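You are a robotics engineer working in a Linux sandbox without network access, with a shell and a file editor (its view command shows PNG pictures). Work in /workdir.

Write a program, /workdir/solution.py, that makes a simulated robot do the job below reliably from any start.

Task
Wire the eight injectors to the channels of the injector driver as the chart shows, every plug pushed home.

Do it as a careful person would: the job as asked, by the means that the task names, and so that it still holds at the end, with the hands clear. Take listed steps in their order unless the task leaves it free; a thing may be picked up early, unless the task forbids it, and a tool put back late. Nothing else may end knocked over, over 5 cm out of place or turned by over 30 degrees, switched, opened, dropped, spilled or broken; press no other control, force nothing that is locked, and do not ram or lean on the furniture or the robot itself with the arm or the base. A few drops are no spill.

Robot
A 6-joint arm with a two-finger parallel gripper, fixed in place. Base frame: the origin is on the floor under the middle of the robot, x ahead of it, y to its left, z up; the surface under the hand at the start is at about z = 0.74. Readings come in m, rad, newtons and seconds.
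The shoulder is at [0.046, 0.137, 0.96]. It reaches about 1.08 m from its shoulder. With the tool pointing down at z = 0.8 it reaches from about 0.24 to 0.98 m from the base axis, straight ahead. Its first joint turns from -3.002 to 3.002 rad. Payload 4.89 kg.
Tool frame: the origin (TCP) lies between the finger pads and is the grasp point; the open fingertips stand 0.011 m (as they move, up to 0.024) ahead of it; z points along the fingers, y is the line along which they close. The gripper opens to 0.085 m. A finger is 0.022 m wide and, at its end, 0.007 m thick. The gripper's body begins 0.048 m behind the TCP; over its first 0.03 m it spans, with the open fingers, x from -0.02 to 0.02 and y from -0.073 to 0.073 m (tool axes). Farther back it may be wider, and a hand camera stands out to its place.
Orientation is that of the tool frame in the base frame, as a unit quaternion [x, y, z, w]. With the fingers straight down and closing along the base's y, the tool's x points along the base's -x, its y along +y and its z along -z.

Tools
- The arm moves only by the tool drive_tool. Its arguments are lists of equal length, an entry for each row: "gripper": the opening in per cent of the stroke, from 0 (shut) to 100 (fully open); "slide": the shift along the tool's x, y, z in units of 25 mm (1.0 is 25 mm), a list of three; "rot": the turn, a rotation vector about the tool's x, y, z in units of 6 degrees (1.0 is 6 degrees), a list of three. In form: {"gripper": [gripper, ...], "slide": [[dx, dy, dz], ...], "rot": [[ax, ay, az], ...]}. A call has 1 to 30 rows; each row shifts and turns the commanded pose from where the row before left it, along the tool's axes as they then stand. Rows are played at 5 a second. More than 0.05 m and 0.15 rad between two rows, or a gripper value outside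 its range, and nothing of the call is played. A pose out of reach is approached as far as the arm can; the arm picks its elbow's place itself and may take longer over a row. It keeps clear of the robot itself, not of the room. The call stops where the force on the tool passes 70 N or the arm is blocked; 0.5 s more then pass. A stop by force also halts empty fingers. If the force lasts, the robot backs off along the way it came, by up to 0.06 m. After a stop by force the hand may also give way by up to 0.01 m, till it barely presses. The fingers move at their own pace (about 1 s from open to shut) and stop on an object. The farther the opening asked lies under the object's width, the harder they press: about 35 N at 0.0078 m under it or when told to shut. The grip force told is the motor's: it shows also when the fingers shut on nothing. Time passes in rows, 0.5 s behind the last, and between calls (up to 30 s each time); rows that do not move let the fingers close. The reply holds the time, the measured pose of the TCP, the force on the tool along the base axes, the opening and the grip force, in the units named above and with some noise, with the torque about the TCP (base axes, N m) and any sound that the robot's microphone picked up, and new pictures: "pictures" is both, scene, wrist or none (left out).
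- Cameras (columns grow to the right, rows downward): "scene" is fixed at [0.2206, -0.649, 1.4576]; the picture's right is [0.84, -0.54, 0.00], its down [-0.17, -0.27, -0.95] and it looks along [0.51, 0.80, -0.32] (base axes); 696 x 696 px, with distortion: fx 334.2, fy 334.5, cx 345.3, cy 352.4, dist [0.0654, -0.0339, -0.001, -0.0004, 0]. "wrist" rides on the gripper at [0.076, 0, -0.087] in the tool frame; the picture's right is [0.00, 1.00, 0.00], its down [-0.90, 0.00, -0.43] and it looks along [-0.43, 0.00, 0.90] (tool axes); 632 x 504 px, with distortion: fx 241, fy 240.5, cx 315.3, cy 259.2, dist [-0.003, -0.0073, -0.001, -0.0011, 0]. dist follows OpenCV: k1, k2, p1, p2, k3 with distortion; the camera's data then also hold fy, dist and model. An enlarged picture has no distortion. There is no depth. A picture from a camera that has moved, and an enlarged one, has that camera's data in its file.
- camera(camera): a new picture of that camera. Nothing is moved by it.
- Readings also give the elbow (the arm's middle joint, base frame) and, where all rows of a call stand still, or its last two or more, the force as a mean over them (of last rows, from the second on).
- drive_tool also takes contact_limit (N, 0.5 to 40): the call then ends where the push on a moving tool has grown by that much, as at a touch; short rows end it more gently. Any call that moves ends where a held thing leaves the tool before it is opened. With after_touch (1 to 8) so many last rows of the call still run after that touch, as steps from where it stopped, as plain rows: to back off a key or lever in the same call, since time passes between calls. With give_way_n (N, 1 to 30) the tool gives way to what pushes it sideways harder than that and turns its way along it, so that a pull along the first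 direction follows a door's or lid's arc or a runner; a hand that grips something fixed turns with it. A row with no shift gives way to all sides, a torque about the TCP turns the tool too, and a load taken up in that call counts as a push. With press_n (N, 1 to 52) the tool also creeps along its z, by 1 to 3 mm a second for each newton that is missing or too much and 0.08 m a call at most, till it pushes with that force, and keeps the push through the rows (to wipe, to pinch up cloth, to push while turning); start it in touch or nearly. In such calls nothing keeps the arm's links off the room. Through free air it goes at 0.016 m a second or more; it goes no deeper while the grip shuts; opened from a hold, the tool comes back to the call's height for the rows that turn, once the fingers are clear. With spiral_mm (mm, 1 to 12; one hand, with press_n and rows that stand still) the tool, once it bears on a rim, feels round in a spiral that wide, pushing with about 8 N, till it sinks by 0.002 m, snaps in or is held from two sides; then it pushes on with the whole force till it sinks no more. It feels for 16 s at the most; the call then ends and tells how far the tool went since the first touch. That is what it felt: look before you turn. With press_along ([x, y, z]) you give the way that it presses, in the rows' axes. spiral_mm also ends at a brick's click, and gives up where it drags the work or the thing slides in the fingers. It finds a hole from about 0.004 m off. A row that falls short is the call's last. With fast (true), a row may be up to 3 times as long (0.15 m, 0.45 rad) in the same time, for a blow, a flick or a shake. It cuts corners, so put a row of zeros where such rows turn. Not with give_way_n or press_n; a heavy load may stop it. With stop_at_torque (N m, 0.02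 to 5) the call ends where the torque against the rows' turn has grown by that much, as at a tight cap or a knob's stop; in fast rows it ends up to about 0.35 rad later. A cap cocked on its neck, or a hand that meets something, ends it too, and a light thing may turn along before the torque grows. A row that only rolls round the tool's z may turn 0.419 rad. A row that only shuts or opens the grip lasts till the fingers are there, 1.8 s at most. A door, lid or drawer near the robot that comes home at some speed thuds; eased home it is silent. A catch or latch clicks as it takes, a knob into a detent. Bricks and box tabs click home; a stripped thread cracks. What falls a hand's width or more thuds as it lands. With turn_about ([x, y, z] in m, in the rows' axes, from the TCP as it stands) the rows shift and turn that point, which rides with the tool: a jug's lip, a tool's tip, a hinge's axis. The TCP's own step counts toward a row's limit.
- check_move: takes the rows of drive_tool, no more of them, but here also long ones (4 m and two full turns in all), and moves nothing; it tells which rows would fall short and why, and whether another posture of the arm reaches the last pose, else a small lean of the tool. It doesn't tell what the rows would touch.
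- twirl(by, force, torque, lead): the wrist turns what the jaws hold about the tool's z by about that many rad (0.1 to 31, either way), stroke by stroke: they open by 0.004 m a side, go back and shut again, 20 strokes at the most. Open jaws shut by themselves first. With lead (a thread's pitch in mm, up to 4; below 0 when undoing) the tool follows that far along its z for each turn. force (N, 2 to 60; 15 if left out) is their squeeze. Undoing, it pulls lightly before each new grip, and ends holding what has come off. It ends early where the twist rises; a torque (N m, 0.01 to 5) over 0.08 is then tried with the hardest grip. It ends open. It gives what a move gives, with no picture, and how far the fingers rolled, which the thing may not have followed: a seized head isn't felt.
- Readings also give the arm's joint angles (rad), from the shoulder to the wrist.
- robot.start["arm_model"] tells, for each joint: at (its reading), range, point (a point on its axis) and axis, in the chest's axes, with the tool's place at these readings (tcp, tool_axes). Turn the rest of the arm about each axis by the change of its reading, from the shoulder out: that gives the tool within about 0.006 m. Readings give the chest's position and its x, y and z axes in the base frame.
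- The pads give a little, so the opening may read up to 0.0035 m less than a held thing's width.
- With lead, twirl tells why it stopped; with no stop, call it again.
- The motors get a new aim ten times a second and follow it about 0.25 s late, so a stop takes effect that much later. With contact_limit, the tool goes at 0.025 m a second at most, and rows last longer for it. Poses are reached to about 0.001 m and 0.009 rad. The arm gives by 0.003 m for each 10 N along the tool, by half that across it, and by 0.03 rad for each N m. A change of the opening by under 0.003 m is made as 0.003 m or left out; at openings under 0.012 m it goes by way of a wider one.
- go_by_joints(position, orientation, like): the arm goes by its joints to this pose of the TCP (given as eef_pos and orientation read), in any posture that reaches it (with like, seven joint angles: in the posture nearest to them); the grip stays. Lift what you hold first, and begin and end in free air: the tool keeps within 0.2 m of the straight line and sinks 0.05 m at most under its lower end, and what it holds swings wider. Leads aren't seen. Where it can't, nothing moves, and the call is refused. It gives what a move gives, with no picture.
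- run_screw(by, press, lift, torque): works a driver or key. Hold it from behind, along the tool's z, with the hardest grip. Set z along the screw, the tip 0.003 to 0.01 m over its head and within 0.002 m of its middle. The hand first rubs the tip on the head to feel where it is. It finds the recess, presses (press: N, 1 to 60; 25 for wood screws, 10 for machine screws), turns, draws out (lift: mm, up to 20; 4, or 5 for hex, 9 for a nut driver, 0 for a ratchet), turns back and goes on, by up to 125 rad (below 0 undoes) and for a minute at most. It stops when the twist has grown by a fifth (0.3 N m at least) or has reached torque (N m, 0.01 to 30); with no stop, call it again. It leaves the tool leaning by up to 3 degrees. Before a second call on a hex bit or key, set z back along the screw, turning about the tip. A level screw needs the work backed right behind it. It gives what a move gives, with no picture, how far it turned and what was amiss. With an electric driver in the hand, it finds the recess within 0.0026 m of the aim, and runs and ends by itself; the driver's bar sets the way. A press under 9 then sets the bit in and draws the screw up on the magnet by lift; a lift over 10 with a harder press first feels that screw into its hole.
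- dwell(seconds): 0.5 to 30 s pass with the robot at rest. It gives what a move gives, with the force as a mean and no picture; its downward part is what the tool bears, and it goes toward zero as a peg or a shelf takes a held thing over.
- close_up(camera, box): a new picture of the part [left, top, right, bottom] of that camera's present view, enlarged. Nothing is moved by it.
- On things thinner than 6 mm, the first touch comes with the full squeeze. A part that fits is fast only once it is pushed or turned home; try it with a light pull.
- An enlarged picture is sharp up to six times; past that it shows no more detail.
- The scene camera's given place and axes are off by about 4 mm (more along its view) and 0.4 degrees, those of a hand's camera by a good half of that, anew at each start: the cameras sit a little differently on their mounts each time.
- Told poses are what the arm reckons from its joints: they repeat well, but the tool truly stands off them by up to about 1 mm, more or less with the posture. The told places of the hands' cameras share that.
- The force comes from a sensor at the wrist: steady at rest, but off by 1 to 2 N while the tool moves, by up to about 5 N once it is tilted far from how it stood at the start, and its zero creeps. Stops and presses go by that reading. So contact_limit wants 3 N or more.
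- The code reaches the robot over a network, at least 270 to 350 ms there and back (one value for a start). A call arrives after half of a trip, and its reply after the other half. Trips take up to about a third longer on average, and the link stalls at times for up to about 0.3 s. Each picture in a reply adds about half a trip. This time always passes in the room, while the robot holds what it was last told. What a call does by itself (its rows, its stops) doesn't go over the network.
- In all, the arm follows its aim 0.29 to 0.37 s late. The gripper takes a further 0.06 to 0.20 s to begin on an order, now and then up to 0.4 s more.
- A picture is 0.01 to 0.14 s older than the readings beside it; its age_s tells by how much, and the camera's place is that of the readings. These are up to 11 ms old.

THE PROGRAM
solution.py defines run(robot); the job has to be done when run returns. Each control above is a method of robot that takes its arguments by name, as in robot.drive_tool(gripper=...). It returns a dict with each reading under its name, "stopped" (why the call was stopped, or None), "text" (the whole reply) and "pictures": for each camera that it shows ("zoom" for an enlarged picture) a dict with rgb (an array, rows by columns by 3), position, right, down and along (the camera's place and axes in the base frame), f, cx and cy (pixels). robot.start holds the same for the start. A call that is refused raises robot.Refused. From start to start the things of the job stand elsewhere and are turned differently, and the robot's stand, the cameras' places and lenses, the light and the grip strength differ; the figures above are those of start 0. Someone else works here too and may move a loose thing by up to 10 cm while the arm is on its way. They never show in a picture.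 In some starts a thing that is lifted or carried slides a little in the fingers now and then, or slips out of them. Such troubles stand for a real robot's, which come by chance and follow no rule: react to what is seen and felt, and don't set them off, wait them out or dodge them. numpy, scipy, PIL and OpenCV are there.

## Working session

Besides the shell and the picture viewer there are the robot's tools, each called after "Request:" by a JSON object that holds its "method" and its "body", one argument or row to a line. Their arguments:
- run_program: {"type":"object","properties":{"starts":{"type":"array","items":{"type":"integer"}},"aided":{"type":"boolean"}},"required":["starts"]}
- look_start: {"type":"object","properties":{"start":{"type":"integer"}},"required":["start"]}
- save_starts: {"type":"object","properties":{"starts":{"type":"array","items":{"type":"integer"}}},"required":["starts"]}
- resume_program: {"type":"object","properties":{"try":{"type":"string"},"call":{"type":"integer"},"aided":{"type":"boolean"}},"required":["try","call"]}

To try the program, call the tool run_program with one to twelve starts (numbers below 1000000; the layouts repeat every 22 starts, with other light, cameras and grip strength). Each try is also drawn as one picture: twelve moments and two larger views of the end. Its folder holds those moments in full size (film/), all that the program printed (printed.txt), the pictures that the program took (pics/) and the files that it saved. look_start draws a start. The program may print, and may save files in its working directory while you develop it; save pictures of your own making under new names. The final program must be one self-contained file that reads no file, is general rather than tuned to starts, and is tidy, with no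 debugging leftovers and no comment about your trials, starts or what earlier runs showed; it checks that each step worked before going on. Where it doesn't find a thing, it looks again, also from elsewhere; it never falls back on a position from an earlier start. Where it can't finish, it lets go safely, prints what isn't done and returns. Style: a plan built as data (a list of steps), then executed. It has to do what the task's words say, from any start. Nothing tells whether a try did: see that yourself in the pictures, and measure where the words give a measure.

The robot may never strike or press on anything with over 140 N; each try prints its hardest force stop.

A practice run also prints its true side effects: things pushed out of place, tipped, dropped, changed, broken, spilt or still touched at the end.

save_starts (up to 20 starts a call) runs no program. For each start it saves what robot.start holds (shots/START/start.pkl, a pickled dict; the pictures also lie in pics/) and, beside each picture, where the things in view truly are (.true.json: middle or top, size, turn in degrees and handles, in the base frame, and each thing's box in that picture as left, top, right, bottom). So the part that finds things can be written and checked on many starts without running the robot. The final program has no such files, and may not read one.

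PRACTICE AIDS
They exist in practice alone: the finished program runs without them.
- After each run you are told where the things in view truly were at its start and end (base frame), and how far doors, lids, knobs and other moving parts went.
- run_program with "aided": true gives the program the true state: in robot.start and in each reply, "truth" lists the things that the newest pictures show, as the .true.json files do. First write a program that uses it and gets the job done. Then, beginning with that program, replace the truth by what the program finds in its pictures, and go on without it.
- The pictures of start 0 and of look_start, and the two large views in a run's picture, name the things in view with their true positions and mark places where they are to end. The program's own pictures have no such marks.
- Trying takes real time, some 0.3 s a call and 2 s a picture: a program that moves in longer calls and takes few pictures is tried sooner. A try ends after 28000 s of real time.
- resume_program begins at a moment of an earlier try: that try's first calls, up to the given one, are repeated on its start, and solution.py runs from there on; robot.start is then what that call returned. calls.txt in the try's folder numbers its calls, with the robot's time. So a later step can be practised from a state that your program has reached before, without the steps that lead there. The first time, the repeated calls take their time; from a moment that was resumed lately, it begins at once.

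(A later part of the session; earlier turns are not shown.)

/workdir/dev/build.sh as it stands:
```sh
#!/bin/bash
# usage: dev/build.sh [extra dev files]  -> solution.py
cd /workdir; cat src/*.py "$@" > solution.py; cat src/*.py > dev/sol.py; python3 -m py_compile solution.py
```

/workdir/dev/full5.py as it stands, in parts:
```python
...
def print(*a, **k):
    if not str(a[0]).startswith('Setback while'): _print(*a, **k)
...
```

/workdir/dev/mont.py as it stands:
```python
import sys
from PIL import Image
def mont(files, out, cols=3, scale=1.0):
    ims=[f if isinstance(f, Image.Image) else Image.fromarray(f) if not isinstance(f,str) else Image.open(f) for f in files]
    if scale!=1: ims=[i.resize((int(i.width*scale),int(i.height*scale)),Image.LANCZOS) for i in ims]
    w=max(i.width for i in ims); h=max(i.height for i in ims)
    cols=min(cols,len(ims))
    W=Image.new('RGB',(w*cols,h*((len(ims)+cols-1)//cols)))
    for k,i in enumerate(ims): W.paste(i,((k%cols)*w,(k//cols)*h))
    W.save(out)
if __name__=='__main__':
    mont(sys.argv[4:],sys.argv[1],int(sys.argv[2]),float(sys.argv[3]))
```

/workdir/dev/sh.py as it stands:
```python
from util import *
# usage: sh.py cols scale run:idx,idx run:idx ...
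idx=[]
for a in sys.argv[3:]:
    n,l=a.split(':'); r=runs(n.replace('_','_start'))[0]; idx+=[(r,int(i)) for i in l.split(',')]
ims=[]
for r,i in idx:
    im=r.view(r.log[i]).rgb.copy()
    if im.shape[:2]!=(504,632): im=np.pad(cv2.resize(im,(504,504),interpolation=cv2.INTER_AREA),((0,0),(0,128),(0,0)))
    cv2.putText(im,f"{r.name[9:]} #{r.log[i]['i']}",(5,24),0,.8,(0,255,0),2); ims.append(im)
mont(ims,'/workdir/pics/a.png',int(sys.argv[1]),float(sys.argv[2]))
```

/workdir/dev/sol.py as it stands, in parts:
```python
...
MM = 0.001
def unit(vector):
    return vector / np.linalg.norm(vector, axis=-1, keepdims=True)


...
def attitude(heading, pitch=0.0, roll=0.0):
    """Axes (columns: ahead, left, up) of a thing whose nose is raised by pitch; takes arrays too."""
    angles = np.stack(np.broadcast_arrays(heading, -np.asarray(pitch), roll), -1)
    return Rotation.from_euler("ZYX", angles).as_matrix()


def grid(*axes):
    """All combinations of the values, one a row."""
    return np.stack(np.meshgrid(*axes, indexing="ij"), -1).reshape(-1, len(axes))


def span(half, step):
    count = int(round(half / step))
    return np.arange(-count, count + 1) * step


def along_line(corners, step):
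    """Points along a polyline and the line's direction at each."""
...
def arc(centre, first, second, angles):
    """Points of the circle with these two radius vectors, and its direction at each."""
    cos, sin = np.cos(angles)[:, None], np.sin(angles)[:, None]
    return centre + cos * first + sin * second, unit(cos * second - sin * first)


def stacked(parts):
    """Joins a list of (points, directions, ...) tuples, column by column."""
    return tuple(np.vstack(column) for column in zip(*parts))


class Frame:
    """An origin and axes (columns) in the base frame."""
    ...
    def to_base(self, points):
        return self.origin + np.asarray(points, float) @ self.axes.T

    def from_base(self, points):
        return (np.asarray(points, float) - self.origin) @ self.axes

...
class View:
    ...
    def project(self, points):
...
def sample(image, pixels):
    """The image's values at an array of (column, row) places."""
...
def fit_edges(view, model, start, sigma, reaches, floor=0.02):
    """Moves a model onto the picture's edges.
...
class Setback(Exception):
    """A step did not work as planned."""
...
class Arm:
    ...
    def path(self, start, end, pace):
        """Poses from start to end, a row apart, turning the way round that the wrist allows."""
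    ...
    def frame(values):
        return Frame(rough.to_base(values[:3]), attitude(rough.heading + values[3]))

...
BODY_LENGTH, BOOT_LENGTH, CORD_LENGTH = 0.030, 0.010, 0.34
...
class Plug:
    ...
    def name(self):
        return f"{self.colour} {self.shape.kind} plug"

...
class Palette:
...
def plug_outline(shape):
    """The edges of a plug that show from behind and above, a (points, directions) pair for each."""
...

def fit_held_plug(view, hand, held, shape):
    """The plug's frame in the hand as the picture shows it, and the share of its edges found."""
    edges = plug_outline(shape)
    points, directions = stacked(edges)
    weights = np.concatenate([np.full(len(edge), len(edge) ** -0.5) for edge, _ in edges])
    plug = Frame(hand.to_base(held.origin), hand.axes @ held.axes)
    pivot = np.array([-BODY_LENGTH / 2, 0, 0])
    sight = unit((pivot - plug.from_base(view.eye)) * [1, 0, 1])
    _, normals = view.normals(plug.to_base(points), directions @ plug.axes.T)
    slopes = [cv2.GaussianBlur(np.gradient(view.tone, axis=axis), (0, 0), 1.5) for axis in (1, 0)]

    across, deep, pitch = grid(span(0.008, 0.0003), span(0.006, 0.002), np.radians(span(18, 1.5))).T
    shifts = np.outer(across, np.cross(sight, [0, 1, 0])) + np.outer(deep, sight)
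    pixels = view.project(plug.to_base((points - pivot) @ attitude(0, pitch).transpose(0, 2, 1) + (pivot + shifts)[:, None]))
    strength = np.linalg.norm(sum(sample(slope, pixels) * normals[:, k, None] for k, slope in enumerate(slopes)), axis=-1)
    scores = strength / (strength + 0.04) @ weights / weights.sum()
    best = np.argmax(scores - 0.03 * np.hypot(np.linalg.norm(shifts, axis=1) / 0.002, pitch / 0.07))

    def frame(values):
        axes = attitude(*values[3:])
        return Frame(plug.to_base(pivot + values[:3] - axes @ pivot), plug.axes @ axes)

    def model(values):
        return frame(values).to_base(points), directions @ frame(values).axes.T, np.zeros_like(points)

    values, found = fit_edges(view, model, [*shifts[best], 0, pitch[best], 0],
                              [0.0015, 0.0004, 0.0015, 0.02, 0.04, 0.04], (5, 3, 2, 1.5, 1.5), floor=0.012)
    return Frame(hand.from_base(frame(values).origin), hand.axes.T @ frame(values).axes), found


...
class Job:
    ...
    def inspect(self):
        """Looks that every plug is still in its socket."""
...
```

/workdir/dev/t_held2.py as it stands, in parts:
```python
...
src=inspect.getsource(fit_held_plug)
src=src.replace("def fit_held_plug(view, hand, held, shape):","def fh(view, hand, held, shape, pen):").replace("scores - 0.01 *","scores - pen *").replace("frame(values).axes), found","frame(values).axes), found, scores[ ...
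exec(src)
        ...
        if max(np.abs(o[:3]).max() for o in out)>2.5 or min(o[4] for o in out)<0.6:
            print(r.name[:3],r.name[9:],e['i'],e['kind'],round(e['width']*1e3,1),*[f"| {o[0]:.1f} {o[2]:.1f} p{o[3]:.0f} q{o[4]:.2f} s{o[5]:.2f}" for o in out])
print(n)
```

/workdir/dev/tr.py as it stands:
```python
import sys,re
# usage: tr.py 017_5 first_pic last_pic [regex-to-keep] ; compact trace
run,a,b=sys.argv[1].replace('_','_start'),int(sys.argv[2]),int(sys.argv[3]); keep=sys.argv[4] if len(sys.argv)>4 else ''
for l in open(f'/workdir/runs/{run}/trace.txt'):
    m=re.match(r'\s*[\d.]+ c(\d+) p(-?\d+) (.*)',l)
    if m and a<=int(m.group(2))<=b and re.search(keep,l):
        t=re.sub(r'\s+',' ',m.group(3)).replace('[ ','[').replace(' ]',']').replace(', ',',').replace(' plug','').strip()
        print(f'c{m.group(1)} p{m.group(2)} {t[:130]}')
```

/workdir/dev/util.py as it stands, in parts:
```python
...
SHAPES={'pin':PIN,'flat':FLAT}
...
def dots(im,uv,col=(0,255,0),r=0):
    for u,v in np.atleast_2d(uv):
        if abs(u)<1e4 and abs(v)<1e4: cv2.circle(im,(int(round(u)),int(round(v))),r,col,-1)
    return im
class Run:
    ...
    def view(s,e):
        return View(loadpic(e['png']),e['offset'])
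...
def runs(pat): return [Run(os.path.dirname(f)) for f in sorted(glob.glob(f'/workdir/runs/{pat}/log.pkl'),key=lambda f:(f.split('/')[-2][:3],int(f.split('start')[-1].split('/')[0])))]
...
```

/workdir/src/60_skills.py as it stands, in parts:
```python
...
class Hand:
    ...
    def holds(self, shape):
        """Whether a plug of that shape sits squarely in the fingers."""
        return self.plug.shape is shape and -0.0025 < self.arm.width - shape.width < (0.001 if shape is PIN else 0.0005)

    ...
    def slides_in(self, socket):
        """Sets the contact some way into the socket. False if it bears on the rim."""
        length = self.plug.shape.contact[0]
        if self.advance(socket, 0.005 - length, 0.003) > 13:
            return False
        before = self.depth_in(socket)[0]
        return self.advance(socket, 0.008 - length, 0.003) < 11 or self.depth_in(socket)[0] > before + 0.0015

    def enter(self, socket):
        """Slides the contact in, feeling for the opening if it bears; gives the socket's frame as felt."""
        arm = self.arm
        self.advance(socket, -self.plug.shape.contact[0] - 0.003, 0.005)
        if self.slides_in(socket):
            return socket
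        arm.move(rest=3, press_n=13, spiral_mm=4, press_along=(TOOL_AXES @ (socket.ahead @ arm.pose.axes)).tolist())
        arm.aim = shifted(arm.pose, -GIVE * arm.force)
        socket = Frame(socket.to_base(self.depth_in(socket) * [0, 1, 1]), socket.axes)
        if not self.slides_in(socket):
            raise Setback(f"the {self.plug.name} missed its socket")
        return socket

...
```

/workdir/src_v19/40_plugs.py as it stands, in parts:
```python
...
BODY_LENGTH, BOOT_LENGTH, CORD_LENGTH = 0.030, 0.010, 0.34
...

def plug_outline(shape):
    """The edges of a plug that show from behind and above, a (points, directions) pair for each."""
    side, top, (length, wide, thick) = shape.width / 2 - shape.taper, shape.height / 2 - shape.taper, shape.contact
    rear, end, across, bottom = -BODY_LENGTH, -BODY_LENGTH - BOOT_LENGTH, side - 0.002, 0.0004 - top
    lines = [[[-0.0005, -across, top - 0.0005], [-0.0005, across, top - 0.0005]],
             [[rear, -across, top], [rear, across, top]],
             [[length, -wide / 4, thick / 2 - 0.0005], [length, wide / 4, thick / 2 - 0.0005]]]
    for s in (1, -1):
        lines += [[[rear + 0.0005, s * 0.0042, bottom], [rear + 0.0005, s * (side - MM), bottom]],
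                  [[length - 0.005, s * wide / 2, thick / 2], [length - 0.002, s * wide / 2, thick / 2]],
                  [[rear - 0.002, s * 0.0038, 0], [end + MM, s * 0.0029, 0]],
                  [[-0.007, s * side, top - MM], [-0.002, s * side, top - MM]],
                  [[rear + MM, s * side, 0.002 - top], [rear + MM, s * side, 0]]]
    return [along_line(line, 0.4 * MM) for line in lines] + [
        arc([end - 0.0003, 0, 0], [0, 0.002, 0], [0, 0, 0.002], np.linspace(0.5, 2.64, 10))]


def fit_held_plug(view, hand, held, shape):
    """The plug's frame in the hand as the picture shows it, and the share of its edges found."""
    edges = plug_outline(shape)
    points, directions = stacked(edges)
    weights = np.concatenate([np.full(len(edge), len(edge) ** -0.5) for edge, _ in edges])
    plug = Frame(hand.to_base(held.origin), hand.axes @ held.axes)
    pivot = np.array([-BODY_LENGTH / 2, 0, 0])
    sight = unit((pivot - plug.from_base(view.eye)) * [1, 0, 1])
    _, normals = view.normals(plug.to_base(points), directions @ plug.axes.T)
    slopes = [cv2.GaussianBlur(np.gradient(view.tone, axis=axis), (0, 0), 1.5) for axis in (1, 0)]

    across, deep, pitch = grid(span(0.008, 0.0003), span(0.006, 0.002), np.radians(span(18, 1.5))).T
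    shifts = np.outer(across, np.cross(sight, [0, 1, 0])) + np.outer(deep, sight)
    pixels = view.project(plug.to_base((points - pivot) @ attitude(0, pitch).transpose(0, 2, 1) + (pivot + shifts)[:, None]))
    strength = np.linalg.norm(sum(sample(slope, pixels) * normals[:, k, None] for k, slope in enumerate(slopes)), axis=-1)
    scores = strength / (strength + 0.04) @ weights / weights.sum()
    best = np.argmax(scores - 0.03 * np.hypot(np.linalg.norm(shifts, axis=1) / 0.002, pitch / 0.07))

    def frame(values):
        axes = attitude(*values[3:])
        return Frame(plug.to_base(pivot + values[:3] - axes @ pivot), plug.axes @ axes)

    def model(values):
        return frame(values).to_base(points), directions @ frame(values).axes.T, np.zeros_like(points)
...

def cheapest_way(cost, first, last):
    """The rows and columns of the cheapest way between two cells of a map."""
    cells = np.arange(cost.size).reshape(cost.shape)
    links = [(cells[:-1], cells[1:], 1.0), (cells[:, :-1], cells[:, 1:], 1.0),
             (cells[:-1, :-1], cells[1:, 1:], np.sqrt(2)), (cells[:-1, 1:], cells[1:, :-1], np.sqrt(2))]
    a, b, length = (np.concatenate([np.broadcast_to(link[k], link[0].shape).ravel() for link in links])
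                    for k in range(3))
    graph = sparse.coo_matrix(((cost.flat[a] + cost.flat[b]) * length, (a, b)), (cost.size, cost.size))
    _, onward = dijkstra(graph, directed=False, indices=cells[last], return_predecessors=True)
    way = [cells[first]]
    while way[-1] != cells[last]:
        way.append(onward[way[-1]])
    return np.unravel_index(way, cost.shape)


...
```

```bash
cd /workdir && grep -h "  held " runs/019_*/trace.txt | python3 -c "
import sys,re,numpy as np
R={'pin':[],'flat':[]}
for l in sys.stdin:
    m=re.search(r'held (\w+) \[(.*?)\] tip \[(.*?)\] \[(.*?)\] (.*)',l)
    R[m[1]].append([*map(float,m[3].split()),*map(float,m[4].split()),float(m[5])])
np.set_printoptions(precision=2,suppress=True,linewidth=200)
for k,v in R.items(): print(k,len(v)); print(np.percentile(v,[0,5,25,50,75,95,100],axis=0))
"; for s in 18 19 20; do grep -B5 -A6 'mv enter' runs/019_start$s/trace.txt | cut -c8-140 | sed 's/  */ /g' | grep -v "p106"; echo; done
```

```text
pin 83
[[-2.2  -0.6  -5.7  -0.7  -9.9  -3.1   0.79]
 [-0.6  -0.4  -1.2  -0.4  -1.76 -1.46  0.81]
 [-0.1  -0.1  -0.5  -0.3   0.8  -0.1   0.85]
 [ 0.5   0.    0.    0.    1.3   0.4   0.89]
 [ 0.8   0.1   0.3   0.2   1.5   0.8   0.92]
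 [ 1.59  0.39  2.    0.8   2.38  1.75  0.95]
 [ 3.7   0.5  13.4   0.9   8.3   2.4   0.97]]
flat 83
[[-0.9  -0.6  -2.3  -1.   -4.4  -2.    0.75]
 [-0.39 -0.39 -1.59 -0.4  -1.79 -0.59  0.82]
 [ 0.2  -0.2  -1.   -0.1   0.1  -0.15  0.87]
 [ 0.6   0.   -0.7   0.1   0.2   0.    0.9 ]
 [ 1.1   0.2  -0.3   0.2   0.4   0.2   0.94]
 [ 1.6   0.4   0.19  0.4   1.32  0.5   0.96]
 [ 1.9   0.6   1.1   1.    6.1   0.7   0.97]]

c370 p114 socket pin [-0.4 -0.1 -0.9] 0.8
c370 p114 held pin [ 18.4 -0. -24. ] tip [-2.2 -0.1 13.4] [-0.4 -9.9 0.1] 0.9
c371 p114 adv -19.0 [-18.4 0. 0.8] [0.2 0.2 0.4] 12.9
c372 p114 adv -11.0 [-12.7 -0.1 -0.4] [-5.8 0. 1.7] 12.9
c373 p114 adv -8.0 [-12.8 -0.1 -0.4] [-15.1 -0.5 4.2] 12.9
c374 p114 mv enter [-19, 114, 41] 0 F [-6.9, -0.1, 0.5] w 12.9 stopped in row 3: it sank and bears again, or is held from two side
c375 p114 adv -11.0 [-12.9 0. 0.1] [ 0.7 0.1 -0.2] 12.9
c376 p114 adv -8.0 [-9.9 0. 0.4] [ 0.1 0.3 -0.1] 12.9
c377 p114 adv 7.0 [-1.2 0.1 -1. ] [-21.4 -1.6 3.2] 12.9
c378 p114 adv 9.0 [ 0.5 0.4 -1.7] [-23.4 -1.9 1.2] 12.9
c379 p114 adv 13.4 [ 0.9 0.8 -1.9] [-37.3 0.5 3.7] 12.9
c380 p114 adv 16.0 [ 1.2 0.9 -3. ] [-43.6 0.2 2.2] 12.9

c386 p133 socket flat [-0.3 0.1 0.1] 0.5
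c386 p133 held flat [ 17.4 0. -25.1] tip [ 1.2 0.2 -0.2] [0.2 0.4 0.1] 0.89
c387 p133 adv -13.0 [-13.1 0.1 0.2] [-0.4 0.4 0.1] 16.6
c388 p133 adv -5.0 [-7.2 0. -0.2] [-9.7 1.2 1.3] 16.6
c389 p133 adv -2.0 [-6.1 0.2 0. ] [-12.4 1.4 2.1] 16.6
c390 p133 mv enter [64, -114, 170] -2 F [-8.9, 0.4, 0.3] w 16.6 stopped in row 3: it sank and bears again, or is held from two sid
c391 p133 adv -5.0 [-6.6 -0.3 -0.3] [ 3. -0.6 -1.1] 16.6
c392 p133 adv -2.0 [-6.6 -0.3 -0.3] [-6.2 0.8 1.1] 16.6
c393 p133 adv 7.0 [-0. -0.6 -1.3] [-15. 1.3 -0.3] 16.6 heard: snap
c394 p133 adv 1.0 [ 0. -0.6 -0.3] [ 2.7 -1.2 -1.2] 16.6
c396 p133 STEP plug_channel B
c399 p135 saw yellow flat plug [51, 304, 6] -94 0.88 

c268 p96 socket flat [-0.3 -0. -0. ] 0.59
c268 p96 held flat [ 17.8 0. -24.9] tip [ 0.5 -0. 0.7] [ 0.3 -3.7 0.5] 0.91
c269 p96 adv -13.0 [-13.4 0.3 0. ] [-0.9 0. -0.9] 16.8
c270 p96 adv -5.0 [-6.6 -0.1 -0.7] [-7.1 0.3 -2.1] 16.8
c271 p96 adv -2.0 [-5.2 -0.3 -0.5] [-11.5 0.9 -1.5] 16.8
c272 p96 mv enter [67, -161, 170] -2 F [-9.4, -0.3, -2.1] w 16.8 stopped in row 3: it sank and bears again, or is held from two si
c273 p96 adv -5.0 [-5.9 -0.4 -0.5] [ 5.1 0.6 -0.7] 16.8
c274 p96 adv -2.0 [-5.9 -0.4 -0.4] [-3.3 0.5 1.9] 16.8
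c275 p96 adv 7.0 [ 0.2 -0.4 -1.3] [-14.7 1.7 1.4] 16.8 heard: snap
c276 p96 adv 1.2 [ 0. -0.3 -0.5] [4.4 1. 0.4] 16.8
c278 p96 STEP plug_channel C
c281 p98 saw red flat plug [-86, 256, 6] -122 0.88 
```

```bash
cd /workdir && python3 dev/tr.py 019_18 112 116 | cut -c1-120 | grep -v "adv -1[19]" | head -40; python3 - <<'EOF'
import sys; sys.path.insert(0,'/workdir/dev')
from util import *
r=Run('019_start18'); ims=[]
for i in (106,114):
    e=r.log[i]; v=r.view(e); hand=Frame(*e['pose']); held=Frame(*e['held']); sh=SHAPES[e['kind']]
    f,q=fit_held_plug(v,hand,held,sh); im=v.rgb.copy()
    ims.append(cv2.convertScaleAbs(im,alpha=1.5))
    im=cv2.convertScaleAbs(im,alpha=1.5)
    dots(im,v.project(hand.to_base(f.to_base(stacked(plug_outline(sh))[0]))),(255,0,255),1); ims.append(im)
mont([i[:,150:480] for i in ims],'/workdir/pics/a.png',4,1.0)
EOF
```

```text
c358 p112 lane [[-80.0,195.0],[-100.0,435.0]]
c360 p113 saw yellow pin [-20,117,10] -10 0.84 TILT12
c363 p113 grip yellow pin True [-30,119,30] -10 12.9
c365 p113 mv climb [-41,254,210] -10 F [-0.3,0.9,0.0] w 12.9
c366 p113 mv hoist_and_lay [-41,254,529] -10 F [0.1,0.1,0.1] w 12.9
c367 p113 mv hoist_and_lay [-82,414,439] -70 F [0.7,0.1,0.1] w 12.9
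c368 p113 mv hoist_and_lay [-80,198,59] -70 F [0.9,-0.2,0.7] w 12.9
c369 p113 mv bring_to_channel [-49,115,51] 0 F [0.4,0.3,0.1] w 12.9
c370 p114 socket pin [-0.4 -0.1 -0.9] 0.8
c370 p114 held pin [18.4 -0. -24.] tip [-2.2 -0.1 13.4] [-0.4 -9.9 0.1] 0.9
c373 p114 adv -8.0 [-12.8 -0.1 -0.4] [-15.1 -0.5 4.2] 12.9
c374 p114 mv enter [-19,114,41] 0 F [-6.9,-0.1,0.5] w 12.9 stopped in row 3: it sank and bears again,or is held from two
c376 p114 adv -8.0 [-9.9 0. 0.4] [0.1 0.3 -0.1] 12.9
c377 p114 adv 7.0 [-1.2 0.1 -1.] [-21.4 -1.6 3.2] 12.9
c378 p114 adv 9.0 [0.5 0.4 -1.7] [-23.4 -1.9 1.2] 12.9
c379 p114 adv 13.4 [0.9 0.8 -1.9] [-37.3 0.5 3.7] 12.9
c380 p114 adv 16.0 [1.2 0.9 -3.] [-43.6 0.2 2.2] 12.9
c381 p114 adv 2.2 [1.2 0.1 -0.2] [-1.2 -0.8 0.2] 12.9
c382 p114 mv regrip [-16,114,40] 0 F [-0.2,-0.3,0.2] w 22.3
c383 p114 adv -7.0 [-7.4 0.3 0.1] [1. 0.2 0.] 22.3
c384 p114 mv regrip [-48,115,44] 0 F [1.3,0.2,0.1] w 6.4
c385 p114 adv 7.0 [-4.7 0.4 -2.9] [-32.1 -1.2 2.2] 6.4 heard: snap
c386 p114 adv -3.7 [-4.5 0.2 -0.8] [-2.8 -0.1 0.2] 6.4
c388 p114 STEP_injector B
c389 p114 mv climb [-44,254,210] 0 F [0.8,-0.1,0.0] w 22.1
c392 p116 saw yellow flat [-96,312,6] 53 0.91
```

View /workdir/pics/a.png

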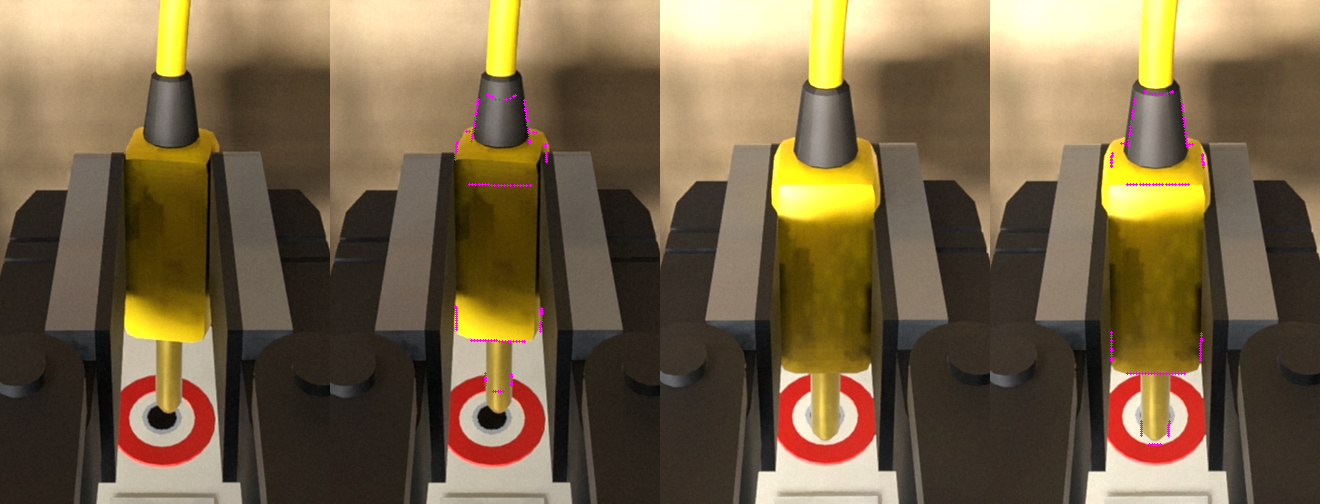

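```bash
cd /workdir/dev && cat > t_held3.py <<'EOF'
from util import *
import sol,inspect
src=inspect.getsource(fit_held_plug)
src=src.replace("def fit_held_plug(view, hand, held, shape):","def fh(view, hand, held, shape, P, D, pen):").replace("span(18, 1.5)","span(P, 1.5)").replace("span(0.006, 0.002)","span(D, 0.002)").replace("scores - 0.03 *","scores - pen *").replace("frame(values).axes), found","frame(values).axes), found, scores[best]")
exec(src)
n=0; S=[]
for r in runs(sys.argv[1]):
    for e in r.log:
        if 'held' not in e: continue
        v=r.view(e); hand=Frame(*e['pose']); held=Frame(*e['held']); sh=SHAPES[e['kind']]; out=[]; n+=1
        for P,D,pen in ((18,.006,.03),(45,.008,.015)):
            f,q,sc=fh(v,hand,held,sh,P,D,pen); tip=[sh.contact[0],0,0]
            out.append(np.r_[(held.from_base(f.to_base(tip))-tip)*1e3,np.degrees(f.pitch-held.pitch),q,sc])
        S.append(out[0][5])
        if max(np.abs(o[:3]).max() for o in out)>2.5 or min(o[4] for o in out)<0.6 or out[0][5]<0.4:
            print(r.name[:3],r.name[9:],e['i'],e['kind'],round(e['width']*1e3,1),*[f"| {o[0]:.1f} {o[2]:.1f} p{o[3]:.0f} q{o[4]:.2f} s{o[5]:.2f}" for o in out])
print(n,np.percentile(S,[0,2,5,25,50,75,100]))
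EOF
time python3 t_held3.py '019*'
```

```text
019 14 29 pin 13.1 | -0.1 2.1 p2 q0.93 s0.67 | 0.3 2.5 p5 q0.91 s0.68
019 16 31 pin 13.3 | -0.1 0.6 p-0 q0.79 s0.64 | -3.1 1.2 p-6 q0.87 s0.71
019 16 71 pin 13.3 | 1.7 -1.2 p-1 q0.85 s0.70 | 2.6 -1.8 p0 q0.83 s0.71
019 17 108 flat 16.8 | 1.1 -0.8 p-0 q0.85 s0.63 | 2.9 -2.2 p1 q0.78 s0.65
019 18 78 pin 13.1 | 2.6 -0.2 p2 q0.93 s0.70 | 3.6 -0.8 p2 q0.95 s0.74
019 18 106 pin 13.1 | -1.0 2.5 p-1 q0.82 s0.62 | 3.9 -0.7 p2 q0.84 s0.64
019 18 114 pin 12.9 | -2.2 13.4 p10 q0.90 s0.72 | -4.0 14.1 p8 q0.79 s0.75
019 19 82 pin 13.3 | 3.7 -5.7 p-8 q0.85 s0.67 | 3.7 -5.7 p-8 q0.85 s0.67
019 19 120 flat 16.6 | 0.3 -0.2 p0 q0.77 s0.47 | -5.6 13.7 p13 q0.77 s0.57
019 20 24 pin 13.1 | 0.5 2.5 p5 q0.90 s0.80 | 0.5 2.5 p5 q0.90 s0.80
019 21 42 pin 12.9 | 0.1 2.6 p5 q0.94 s0.74 | 0.1 3.2 p6 q0.88 s0.74
019 21 101 flat 16.8 | 0.7 -0.1 p2 q0.93 s0.59 | 2.5 -1.4 p3 q0.82 s0.62
166 [0.4746 0.6112 0.6307 0.7158 0.7552 0.7829 0.8339]
real	3m32.838s
user	2m39.593s
sys	0m46.115s
```

```bash
cd /workdir/dev && cat > t_held4.py <<'EOF'
from util import *
r=Run('019_start18'); ims=[]
for i in (106,78):
    e=r.log[i]; view=r.view(e); hand=Frame(*e['pose']); held=Frame(*e['held']); shape=SHAPES[e['kind']]
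    edges = plug_outline(shape); points, directions = stacked(edges)
    weights = np.concatenate([np.full(len(edge), len(edge) ** -0.5) for edge, _ in edges])
    plug = Frame(hand.to_base(held.origin), hand.axes @ held.axes)
    pivot = np.array([-BODY_LENGTH / 2, 0, 0])
    sight = unit((pivot - plug.from_base(view.eye)) * [1, 0, 1]); print('sight',sight)
    _, normals = view.normals(plug.to_base(points), directions @ plug.axes.T)
    slopes = [cv2.GaussianBlur(np.gradient(view.tone, axis=axis), (0, 0), 1.5) for axis in (1, 0)]
    for P in range(-20,60,5):
        across, deep, pitch = grid(span(0.01, 0.0003), span(0.012, 0.002), np.radians([P])).T
        shifts = np.outer(across, np.cross(sight, [0, 1, 0])) + np.outer(deep, sight)
        pixels = view.project(plug.to_base((points - pivot) @ attitude(0, pitch).transpose(0, 2, 1) + (pivot + shifts)[:, None]))
        strength = np.linalg.norm(sum(sample(slope, pixels) * normals[:, k, None] for k, slope in enumerate(slopes)), axis=-1)
        s=strength / (strength + 0.04); scores = s @ weights / weights.sum(); b=scores.argmax()
        cut=np.cumsum([len(x) for x,_ in edges])[:-1]
        print(P, round(across[b]*1e3,1), round(deep[b]*1e3), round(float(scores[b]),2), np.array([x.mean() for x in np.split(s[b],cut)]).round(1))
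        if P in (0,20,35): ims.append(dots(view.rgb.copy(),pixels[b],(255,0,255),1)[:,210:430])
mont(ims,'/workdir/pics/a.png',6,1.0)
EOF
python3 t_held4.py
```

```text
sight [ 0.6782  0.     -0.7349]
-20 5.7 8 0.53 [0.8 0.2 0.2 0.3 0.7 0.2 0.8 0.9 0.2 0.8 0.4 0.7 0.8 0.3]
-15 9.3 -12 0.54 [0.4 0.4 0.9 0.4 0.7 0.3 0.8 0.7 0.3 0.8 0.5 0.8 0.5 0.4]
-10 0.0 0 0.58 [0.5 0.3 0.2 0.7 0.8 0.6 0.7 0.7 0.6 0.7 0.6 0.8 0.6 0.4]
-5 1.2 -6 0.62 [0.8 0.4 0.1 0.7 0.9 0.8 0.8 0.6 0.5 0.7 0.6 0.9 0.5 0.4]
0 1.8 4 0.63 [0.8 0.4 0.1 0.6 0.8 0.6 0.7 0.8 0.5 0.8 0.7 0.8 0.8 0.4]
5 1.5 6 0.65 [0.8 0.3 0.2 0.7 0.7 0.7 0.7 0.7 0.6 0.9 0.7 0.7 0.8 0.4]
10 1.5 8 0.65 [0.7 0.4 0.7 0.8 0.7 0.7 0.8 0.6 0.5 0.7 0.8 0.7 0.8 0.4]
15 0.9 8 0.67 [0.8 0.6 0.8 0.6 0.8 0.7 0.7 0.2 0.6 0.7 0.7 0.7 0.7 0.7]
20 1.2 12 0.66 [0.7 0.5 0.6 0.7 0.8 0.7 0.8 0.3 0.5 0.7 0.8 0.7 0.8 0.6]
25 0.9 12 0.7 [0.8 0.6 0.9 0.7 0.7 0.7 0.8 0.3 0.6 0.6 0.7 0.7 0.8 0.9]
30 0.9 12 0.67 [0.8 0.8 0.2 0.8 0.7 0.7 0.7 0.3 0.5 0.6 0.7 0.7 0.8 0.9]
35 1.2 12 0.69 [0.7 0.7 0.9 0.8 0.5 0.7 0.7 0.3 0.5 0.6 0.8 0.7 0.8 0.9]
40 0.9 12 0.65 [0.8 0.4 0.8 0.8 0.4 0.7 0.7 0.3 0.5 0.6 0.8 0.8 0.8 0.8]
45 3.3 0 0.63 [0.1 0.7 0.8 0.1 0.3 0.7 0.9 0.8 0.6 0.2 0.8 0.9 0.8 0.8]
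50 1.2 8 0.63 [0.7 0.3 0.9 0.4 0.4 0.7 0.8 0.3 0.4 0.5 0.8 0.9 0.8 0.9]
55 2.7 12 0.63 [0.7 0.7 0.8 0.5 0.4 0.7 0.7 0.6 0.4 0.4 0.7 0.8 0.7 0.3]
sight [ 0.6779  0.     -0.7351]
-20 5.1 4 0.59 [0.8 0.3 0.2 0.7 0.8 0.2 0.9 0.8 0.8 0.8 0.3 0.8 0.8 0.3]
-15 3.9 4 0.58 [0.9 0.2 0.3 0.2 0.8 0.2 0.9 0.9 0.2 0.7 0.2 0.8 0.7 0.8]
-10 0.0 6 0.6 [0.4 0.2 0.1 0.9 0.8 0.7 0.8 0.7 0.9 0.7 0.7 0.7 0.8 0.4]
-5 -0.6 10 0.64 [0.4 0.5 0.3 0.5 0.8 0.8 0.7 0.8 0.5 0.8 0.6 0.8 0.8 0.4]
0 0.3 10 0.67 [0.3 0.7 0.1 0.8 0.8 0.8 0.8 0.8 0.9 0.7 0.6 0.8 0.8 0.5]
5 1.5 8 0.73 [0.9 0.6 0.6 0.7 0.7 0.8 0.9 0.8 0.5 0.8 0.6 0.8 0.7 0.5]
10 0.6 8 0.72 [0.8 0.5 0.9 0.6 0.7 0.8 0.9 0.8 0.6 0.7 0.7 0.7 0.9 0.4]
15 0.9 10 0.68 [0.9 0.7 0.2 0.9 0.5 0.9 0.9 0.8 0.9 0.5 0.6 0.8 0.8 0.4]
20 0.9 10 0.72 [0.7 0.6 0.9 0.9 0.6 0.8 0.9 0.8 0.8 0.7 0.7 0.7 0.8 0.3]
25 0.6 12 0.73 [0.9 0.4 0.9 0.9 0.7 0.8 0.9 0.8 0.8 0.8 0.7 0.7 0.8 0.3]
30 0.3 12 0.7 [0.8 0.2 0.5 0.8 0.9 0.7 0.9 0.8 0.8 0.9 0.7 0.7 0.8 0.3]
35 0.3 10 0.69 [0.9 0.2 0.9 0.8 0.7 0.7 0.9 0.8 0.8 0.8 0.7 0.5 0.8 0.3]
40 0.0 8 0.63 [0.7 0.2 0.6 0.8 0.5 0.6 0.7 0.8 0.8 0.7 0.7 0.7 0.8 0.4]
45 0.3 4 0.63 [0.9 0.2 0.9 0.6 0.4 0.6 0.7 0.8 0.3 0.5 0.7 0.9 0.9 0.4]
50 0.6 4 0.62 [0.9 0.2 0.8 0.4 0.4 0.7 0.7 0.8 0.4 0.4 0.7 0.9 0.8 0.3]
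55 -0.9 10 0.61 [0.4 0.2 0.9 0.3 0.7 0.8 0.7 0.7 0.4 0.9 0.7 0.8 0.7 0.3]
```

```bash
cd /workdir/dev && cat > t_held5.py <<'EOF'
from util import *
out=[]
for r in runs(sys.argv[1]):
    for e in r.log:
        if 'held' not in e: continue
        view=r.view(e); hand=Frame(*e['pose']); held=Frame(*e['held']); sh=SHAPES[e['kind']]
        f,q=fit_held_plug(view,hand,held,sh); plug=Frame(hand.to_base(f.origin),hand.axes@f.axes)
        edges=plug_outline(sh); points,directions=stacked(edges)
        pixels,normals=view.normals(plug.to_base(points),directions@plug.axes.T)
        slopes = [cv2.GaussianBlur(np.gradient(view.tone, axis=axis), (0, 0), 1.5) for axis in (1, 0)]
        st=np.max([np.linalg.norm(sum(sample(slope, pixels+d*normals) * normals[:, k, None] for k, slope in enumerate(slopes)), axis=-1) for d in (-2,0,2)],0)
        s=st/(st+0.04); cut=np.cumsum([len(x) for x,_ in edges])[:-1]; m=np.array([x.mean() for x in np.split(s,cut)])
        out.append((m[[0,1,2,-1]].mean(),r.name[9:],e['i'],e['kind'],m[[0,1,2,-1]].round(2),round(q,2)))
out.sort(key=lambda o:o[0])
for o in out[:10]: print(round(o[0],2),*o[1:])
print(np.percentile([o[0] for o in out],[5,10,25,50,75]))
EOF
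python3 t_held5.py '019*'
```

```text
0.43 18 106 pin [0.81 0.38 0.12 0.41] 0.82
0.7 21 35 flat [0.71 0.38 0.79 0.92] 0.93
0.71 20 62 flat [0.72 0.37 0.83 0.93] 0.86
0.71 20 141 flat [0.81 0.44 0.74 0.86] 0.87
0.73 14 29 pin [0.79 0.65 0.77 0.72] 0.93
0.74 19 19 flat [0.84 0.71 0.6  0.81] 0.89
0.74 20 90 pin [0.87 0.54 0.83 0.72] 0.86
0.74 19 120 flat [0.67 0.52 0.92 0.85] 0.77
0.74 16 71 pin [0.89 0.7  0.87 0.51] 0.85
0.74 12 141 flat [0.85 0.61 0.65 0.86] 0.9
[0.7431 0.7524 0.786  0.8116 0.8287]
```

```bash
cd /workdir && python3 - <<'EOF'
p='src/40_plugs.py'; s=open(p).read()
old=s[s.index('def plug_outline(shape):'):s.index('def cheapest_way(')]
new='''def plug_outline(shape):
    """The edges of a plug that show from behind and above, as (points, directions): the four that run
    across it, and those along its sides."""
    side, top, (length, wide, thick) = shape.width / 2 - shape.taper, shape.height / 2 - shape.taper, shape.contact
    rear, end, across, bottom = -BODY_LENGTH, -BODY_LENGTH - BOOT_LENGTH, side - 0.002, 0.0004 - top
    ends = [[[-0.0005, -across, top - 0.0005], [-0.0005, across, top - 0.0005]],
            [[rear, -across, top], [rear, across, top]],
            [[length, -wide / 4, thick / 2 - 0.0005], [length, wide / 4, thick / 2 - 0.0005]]]
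    boot_end = arc([end - 0.0003, 0, 0], [0, 0.002, 0], [0, 0, 0.002], np.linspace(0.5, 2.64, 10))
    sides = []
    for s in (1, -1):
        sides += [[[rear + 0.0005, s * 0.0042, bottom], [rear + 0.0005, s * (side - MM), bottom]],
                  [[length - 0.005, s * wide / 2, thick / 2], [length - 0.002, s * wide / 2, thick / 2]],
                  [[rear - 0.002, s * 0.0038, 0], [end + MM, s * 0.0029, 0]],
                  [[-0.007, s * side, top - MM], [-0.002, s * side, top - MM]],
                  [[rear + MM, s * side, 0.002 - top], [rear + MM, s * side, 0]]]
    return [along_line(line, 0.4 * MM) for line in ends] + [boot_end], [along_line(line, 0.4 * MM) for line in sides]


def fit_held_plug(view, hand, held, shape):
    """The plug's frame in the hand as the picture shows it, and how well its edges match (0 to 1)."""
    ends, sides = plug_outline(shape)
    points, directions = stacked(ends + sides)
    weights = np.concatenate([np.full(len(edge), len(edge) ** -0.5) for edge, _ in ends + sides])
    plug = Frame(hand.to_base(held.origin), hand.axes @ held.axes)
    pivot = np.array([-BODY_LENGTH / 2, 0, 0])
    sight = unit((pivot - plug.from_base(view.eye)) * [1, 0, 1])
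    _, normals = view.normals(plug.to_base(points), directions @ plug.axes.T)
    slopes = [cv2.GaussianBlur(np.gradient(view.tone, axis=axis), (0, 0), 1.5) for axis in (1, 0)]

    def contrast(pixels):
        change = sum(sample(slope, pixels) * normals[:, k, None] for k, slope in enumerate(slopes))
        return 1 - 0.04 / (np.linalg.norm(change, axis=-1) + 0.04)

    def frame(values):
        axes = attitude(*values[3:])
        return Frame(plug.to_base(pivot + values[:3] - axes @ pivot), plug.axes @ axes)

    def model(values):
        return frame(values).to_base(points), directions @ frame(values).axes.T, np.zeros_like(points)

    across, deep, pitch = grid(span(0.008, 0.0003), span(0.006, 0.002), np.radians(span(18, 1.5))).T
    shifts = np.outer(across, np.cross(sight, [0, 1, 0])) + np.outer(deep, sight)
    moved = (points - pivot) @ attitude(0, pitch).transpose(0, 2, 1) + (pivot + shifts)[:, None]
    scores = contrast(view.project(plug.to_base(moved))) @ weights / weights.sum()
    best = np.argmax(scores - 0.03 * np.hypot(np.linalg.norm(shifts, axis=1) / 0.002, pitch / 0.07))
    values, found = fit_edges(view, model, [*shifts[best], 0, pitch[best], 0],
                              [0.0015, 0.0004, 0.0015, 0.02, 0.04, 0.04], (5, 3, 2, 1.5, 1.5), floor=0.012)
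    matches = contrast(view.project(model(values)[0]) + span(2, 2)[:, None, None] * normals).max(0)
    ends_match = np.sum((matches * weights ** 2)[:len(stacked(ends)[0])]) / len(ends)
    return Frame(hand.from_base(frame(values).origin), hand.axes.T @ frame(values).axes), min(found, ends_match)


'''
s=s.replace(old,new); open(p,'w').write(s)
p='src/60_skills.py'; s=open(p).read()
s=s.replace('''        if not self.slides_in(socket):
            raise Setback(f"the {self.plug.name} missed''','''        if not (self.holds(self.plug.shape) and self.slides_in(socket)):
            raise Setback(f"the {self.plug.name} missed''')
open(p,'w').write(s)
EOF
dev/build.sh dev/hooks.py dev/full5.py && cd dev && cat > t_held6.py <<'EOF'
from util import *
out=[]
for r in runs(sys.argv[1]):
    for e in r.log:
        if 'held' in e: out.append((round(fit_held_plug(r.view(e),Frame(*e['pose']),Frame(*e['held']),SHAPES[e['kind']])[1],2),r.name[9:],e['i']))
print(sorted(out)[:6])
EOF
python3 t_held6.py '019_start1[458]'; cd ..; python3 dev/tr.py 019_15 70 135 'mv|STEP|grip|chose|SETB|trace' | cut -c1-110 | head -70
```

```text
[(np.float64(0.43), '18', 106), (np.float64(0.73), '14', 29), (np.float64(0.75), '15', 86), (np.float64(0.76), '15', 167), (np.float64(0.77), '14', 44), (np.float64(0.78), '15', 174)]
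c155 p75 chose white pin hoist
c162 p77 grip white pin True [-160,-282,28] 129 13.7
c164 p77 mv hoist_and_lay [-152,-279,529] 129 F [-0.0,1.2,-0.4] w 13.7
c165 p77 mv hoist_and_lay [-139,-335,440] 70 F [-0.1,-0.4,-0.4] w 13.7
c166 p77 mv hoist_and_lay [-91,-151,59] 70 F [0.2,-0.1,0.0] w 13.7
c167 p77 mv bring_to_channel [-48,-69,52] 0 F [-0.2,-0.5,0.6] w 13.7
c175 p78 STEP_injector F
c176 p78 mv climb [-41,-207,211] 0 F [0.2,-0.6,-0.6] w 23.3
c189 p85 grip white flat True [-96,-302,29] -54 17.3
c190 p85 mv bring_to_injector [-98,-300,64] -54 F [0.4,-0.0,-0.5] w 17.3
c191 p85 mv climb [-61,-209,210] 0 F [0.2,0.4,-0.5] w 16.8
c192 p85 mv bring_to_injector [47,-23,169] 0 F [0.1,-0.5,0.1] w 16.8
c200 p86 STEP_channel G
c205 p90 trace orange [inf inf] touches
c205 p90 chose orange pin hoist
c211 p92 mv grip [-89,-215,37] 63 F [-0.1,0.1,1.7] w 21.6 stopped in row 1: the force on the tool changed by a
c212 p92 grip orange pin False [-91,-216,54] 63 22.1
c214 p92 mv grip [-82,-200,38] 63 F [0.0,0.4,2.0] w 21.6 stopped in row 1: the force on the tool changed by as
c215 p92 grip orange nose False [-84,-201,54] 63 22.1
c217 p92 mv grip [-105,-246,30] 63 F [0.4,0.4,2.4] w 7.7 stopped in row 1: the force on the tool changed by as
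c218 p92 grip orange cord False [-108,-247,49] 63 7.7
c218 p92 SETBACK the fingers do not get at the orange pin
c219 p93 STEP_channel G
c220 p93 mv climb [-108,-253,209] 63 F [0.8,-0.1,0.0] w 7.7
c225 p97 trace orange [inf inf] touches
c240 p110 chose orange pin hoist
c246 p112 mv grip [-89,-213,37] 63 F [0.1,1.1,2.2] w 22.3 stopped in row 1: the force on the tool changed by a
c247 p112 grip orange pin False [-91,-216,54] 63 22.3
c249 p112 mv grip [-82,-200,37] 63 F [0.8,-0.9,1.0] w 22.3 stopped in row 1: the force on the tool changed by 
c250 p112 grip orange nose False [-84,-201,54] 63 22.3
c252 p112 mv grip [-105,-246,28] 63 F [2.0,-0.9,6.9] w 8.9
c253 p112 grip orange cord False [-106,-247,51] 63 8.9
c253 p112 SETBACK the fingers do not get at the orange pin
c254 p113 STEP_channel G
c255 p113 mv climb [-106,-253,210] 63 F [0.4,0.1,-0.3] w 8.9
c260 p117 trace orange [inf inf] touches
c275 p130 chose orange flat hoist
c281 p132 mv grip [-70,-222,38] 37 F [0.9,0.8,1.7] w 26.4 stopped in row 1: the force on the tool changed by a
c282 p132 grip orange flat False [-71,-222,54] 37 26.4
c285 p132 grip orange nose True [-56,-211,30] 37 16.8
c287 p132 mv climb [-60,-253,210] 37 F [-0.1,-0.1,-0.2] w 16.8
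c288 p132 mv hoist_and_lay [-62,-254,529] 37 F [0.4,-0.0,-0.4] w 16.8
c289 p132 mv hoist_and_lay [-93,-236,440] -70 F [1.3,0.1,-0.2] w 16.8
c290 p132 mv hoist_and_lay [-103,-432,59] -70 F [1.5,0.9,-0.7] w 16.8
c291 p132 mv lay_down [-102,-432,59] -70 F [0.9,0.2,0.3] w 16.8
c292 p132 mv lay_down [-101,-434,34] -70 F [0.7,0.4,-0.1] w 16.8
```

```bash
cd /workdir/dev && python3 sh.py 3 0.75 019_15:5,87,92 && python3 ../dev/tr.py 019_15 0 70 'STEP|grip |chose|SETB' 2>/dev/null | cut -c1-90
```

```text
c7 p2 STEP study_chart
c10 p4 STEP_channel D
c20 p13 chose blue pin hoist
c27 p15 grip blue pin True [-41,235,29] -64 12.7
c40 p16 STEP_injector D
c51 p21 grip blue flat True [-134,262,30] 73 16.8
c62 p22 STEP_channel E
c85 p43 chose purple pin hoist
c94 p46 grip purple pin True [185,-205,29] 107 12.7
c107 p47 STEP_injector E
c121 p54 grip purple flat True [-160,-234,30] -40 16.8
c132 p55 STEP_channel F
```

View /workdir/pics/a.png

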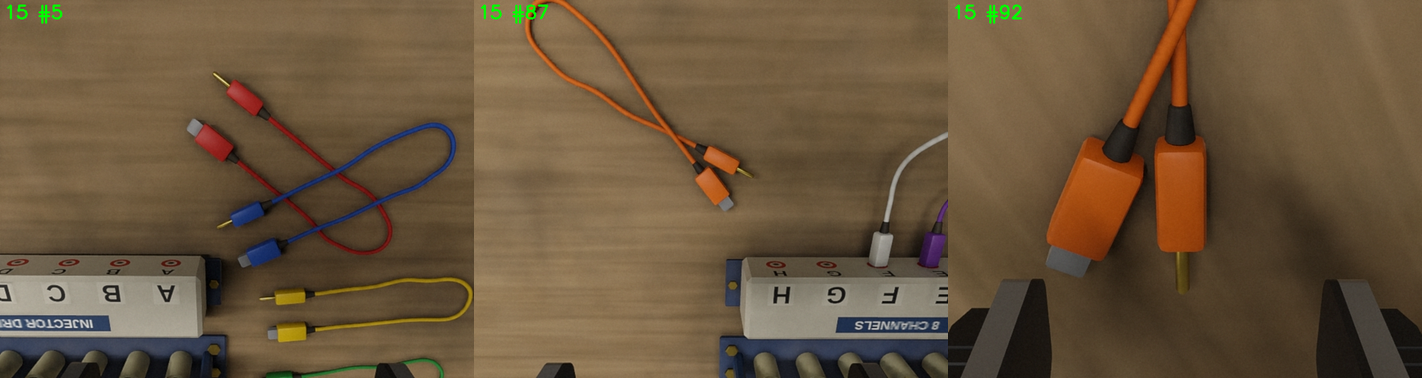

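```bash
cd /workdir && awk 'length > 120 {print FILENAME": "FNR": "$0}' src/*.py; python3 -m pyflakes dev/sol.py 2>&1 | head
```

```text
src/20_arm.py: 85:         poses = (Frame(pose.origin + part * inward, Rotation.from_rotvec(lean * np.cross(out, UP)).as_matrix() @ pose.axes)
src/40_plugs.py: 234:     covered = ndimage.binary_opening((own[way] < 0.3) & (other[way] > 0.5), [1, 1]) & (np.minimum(run, run[-1] - run) > 0.003)
src/70_job.py: 162:         print("Not done: " + ", ".join(open_pairs) if open_pairs else "All eight injectors are wired as the chart shows.")
python3.13: No module named pyflakes
```

```bash
cd /workdir && for s in 12 14; do grep -A3 'grip .* False' runs/019_start$s/trace.txt | grep -E "grip|hoist|draw" | grep -v "mv grip" | cut -c8-100; done; grep -c . runs/018_start*/trace.txt | head -1; grep -hE 'grip .* (False)|grip .* (nose|cord)' runs/018_*/trace.txt | cut -c8-90 | head -40
```

```text
c50 p20   grip red flat plug False [-119, 249, 54] 72 25.8
c53 p20   grip red nose plug False [-115, 264, 54] 72 25.8
c56 p20   grip red cord plug True [-131, 217, 25] 72 3.0
c58 p20    mv draw_in [-92, 102, 59] 0 F [0.8, 0.1, -0.3] w 3.0 
c100 p36   grip white flat plug False [-141, -285, 54] -77 26.4
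c103 p36   grip white nose plug True [-137, -303, 29] -77 17.6
c105 p36    mv draw_in [-92, -103, 59] 0 F [-0.4, -0.3, -0.8] w 17.6 
runs/018_start1/trace.txt:172
c99 p31   grip orange flat plug False [-108, -291, 54] -108 26.5
c102 p31   grip orange cord plug True [-97, -259, 27] -108 2.3
c203 p70   grip black flat plug False [-114, -329, 54] -76 26.0
c206 p70   grip black cord plug False [-123, -294, 50] -76 8.0
c355 p133   grip purple flat plug False [-118, -325, 54] -64 26.4
c358 p133   grip purple cord plug True [-131, -295, 27] -64 1.6
c440 p157   grip purple flat plug False [-120, -322, 53] -71 26.4
c443 p157   grip purple cord plug True [-131, -291, 26] -71 2.8
c114 p38   grip white flat plug False [-124, -232, 54] -69 26.0
c117 p38   grip white cord plug True [-136, -201, 26] -69 3.2
c107 p35   grip orange pin plug False [-88, -119, 54] 16 22.1
c110 p35   grip orange cord plug True [-119, -127, 25] 16 2.0
c126 p38   grip white flat plug False [-67, -158, 54] -42 26.4
c129 p38   grip white cord plug True [-92, -137, 29] -42 2.4
c147 p44   grip white flat plug False [-51, -122, 54] -12 26.4
c150 p44   grip white cord plug True [-83, -115, 25] -12 2.7
c101 p33   grip white flat plug False [-132, -272, 53] -79 26.4
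c104 p33   grip white cord plug True [-139, -239, 25] -79 2.7
c291 p102   grip black flat plug False [195, -227, 85] 82 50.4
c294 p102   grip black cord plug True [201, -230, 26] 81 3.3
```

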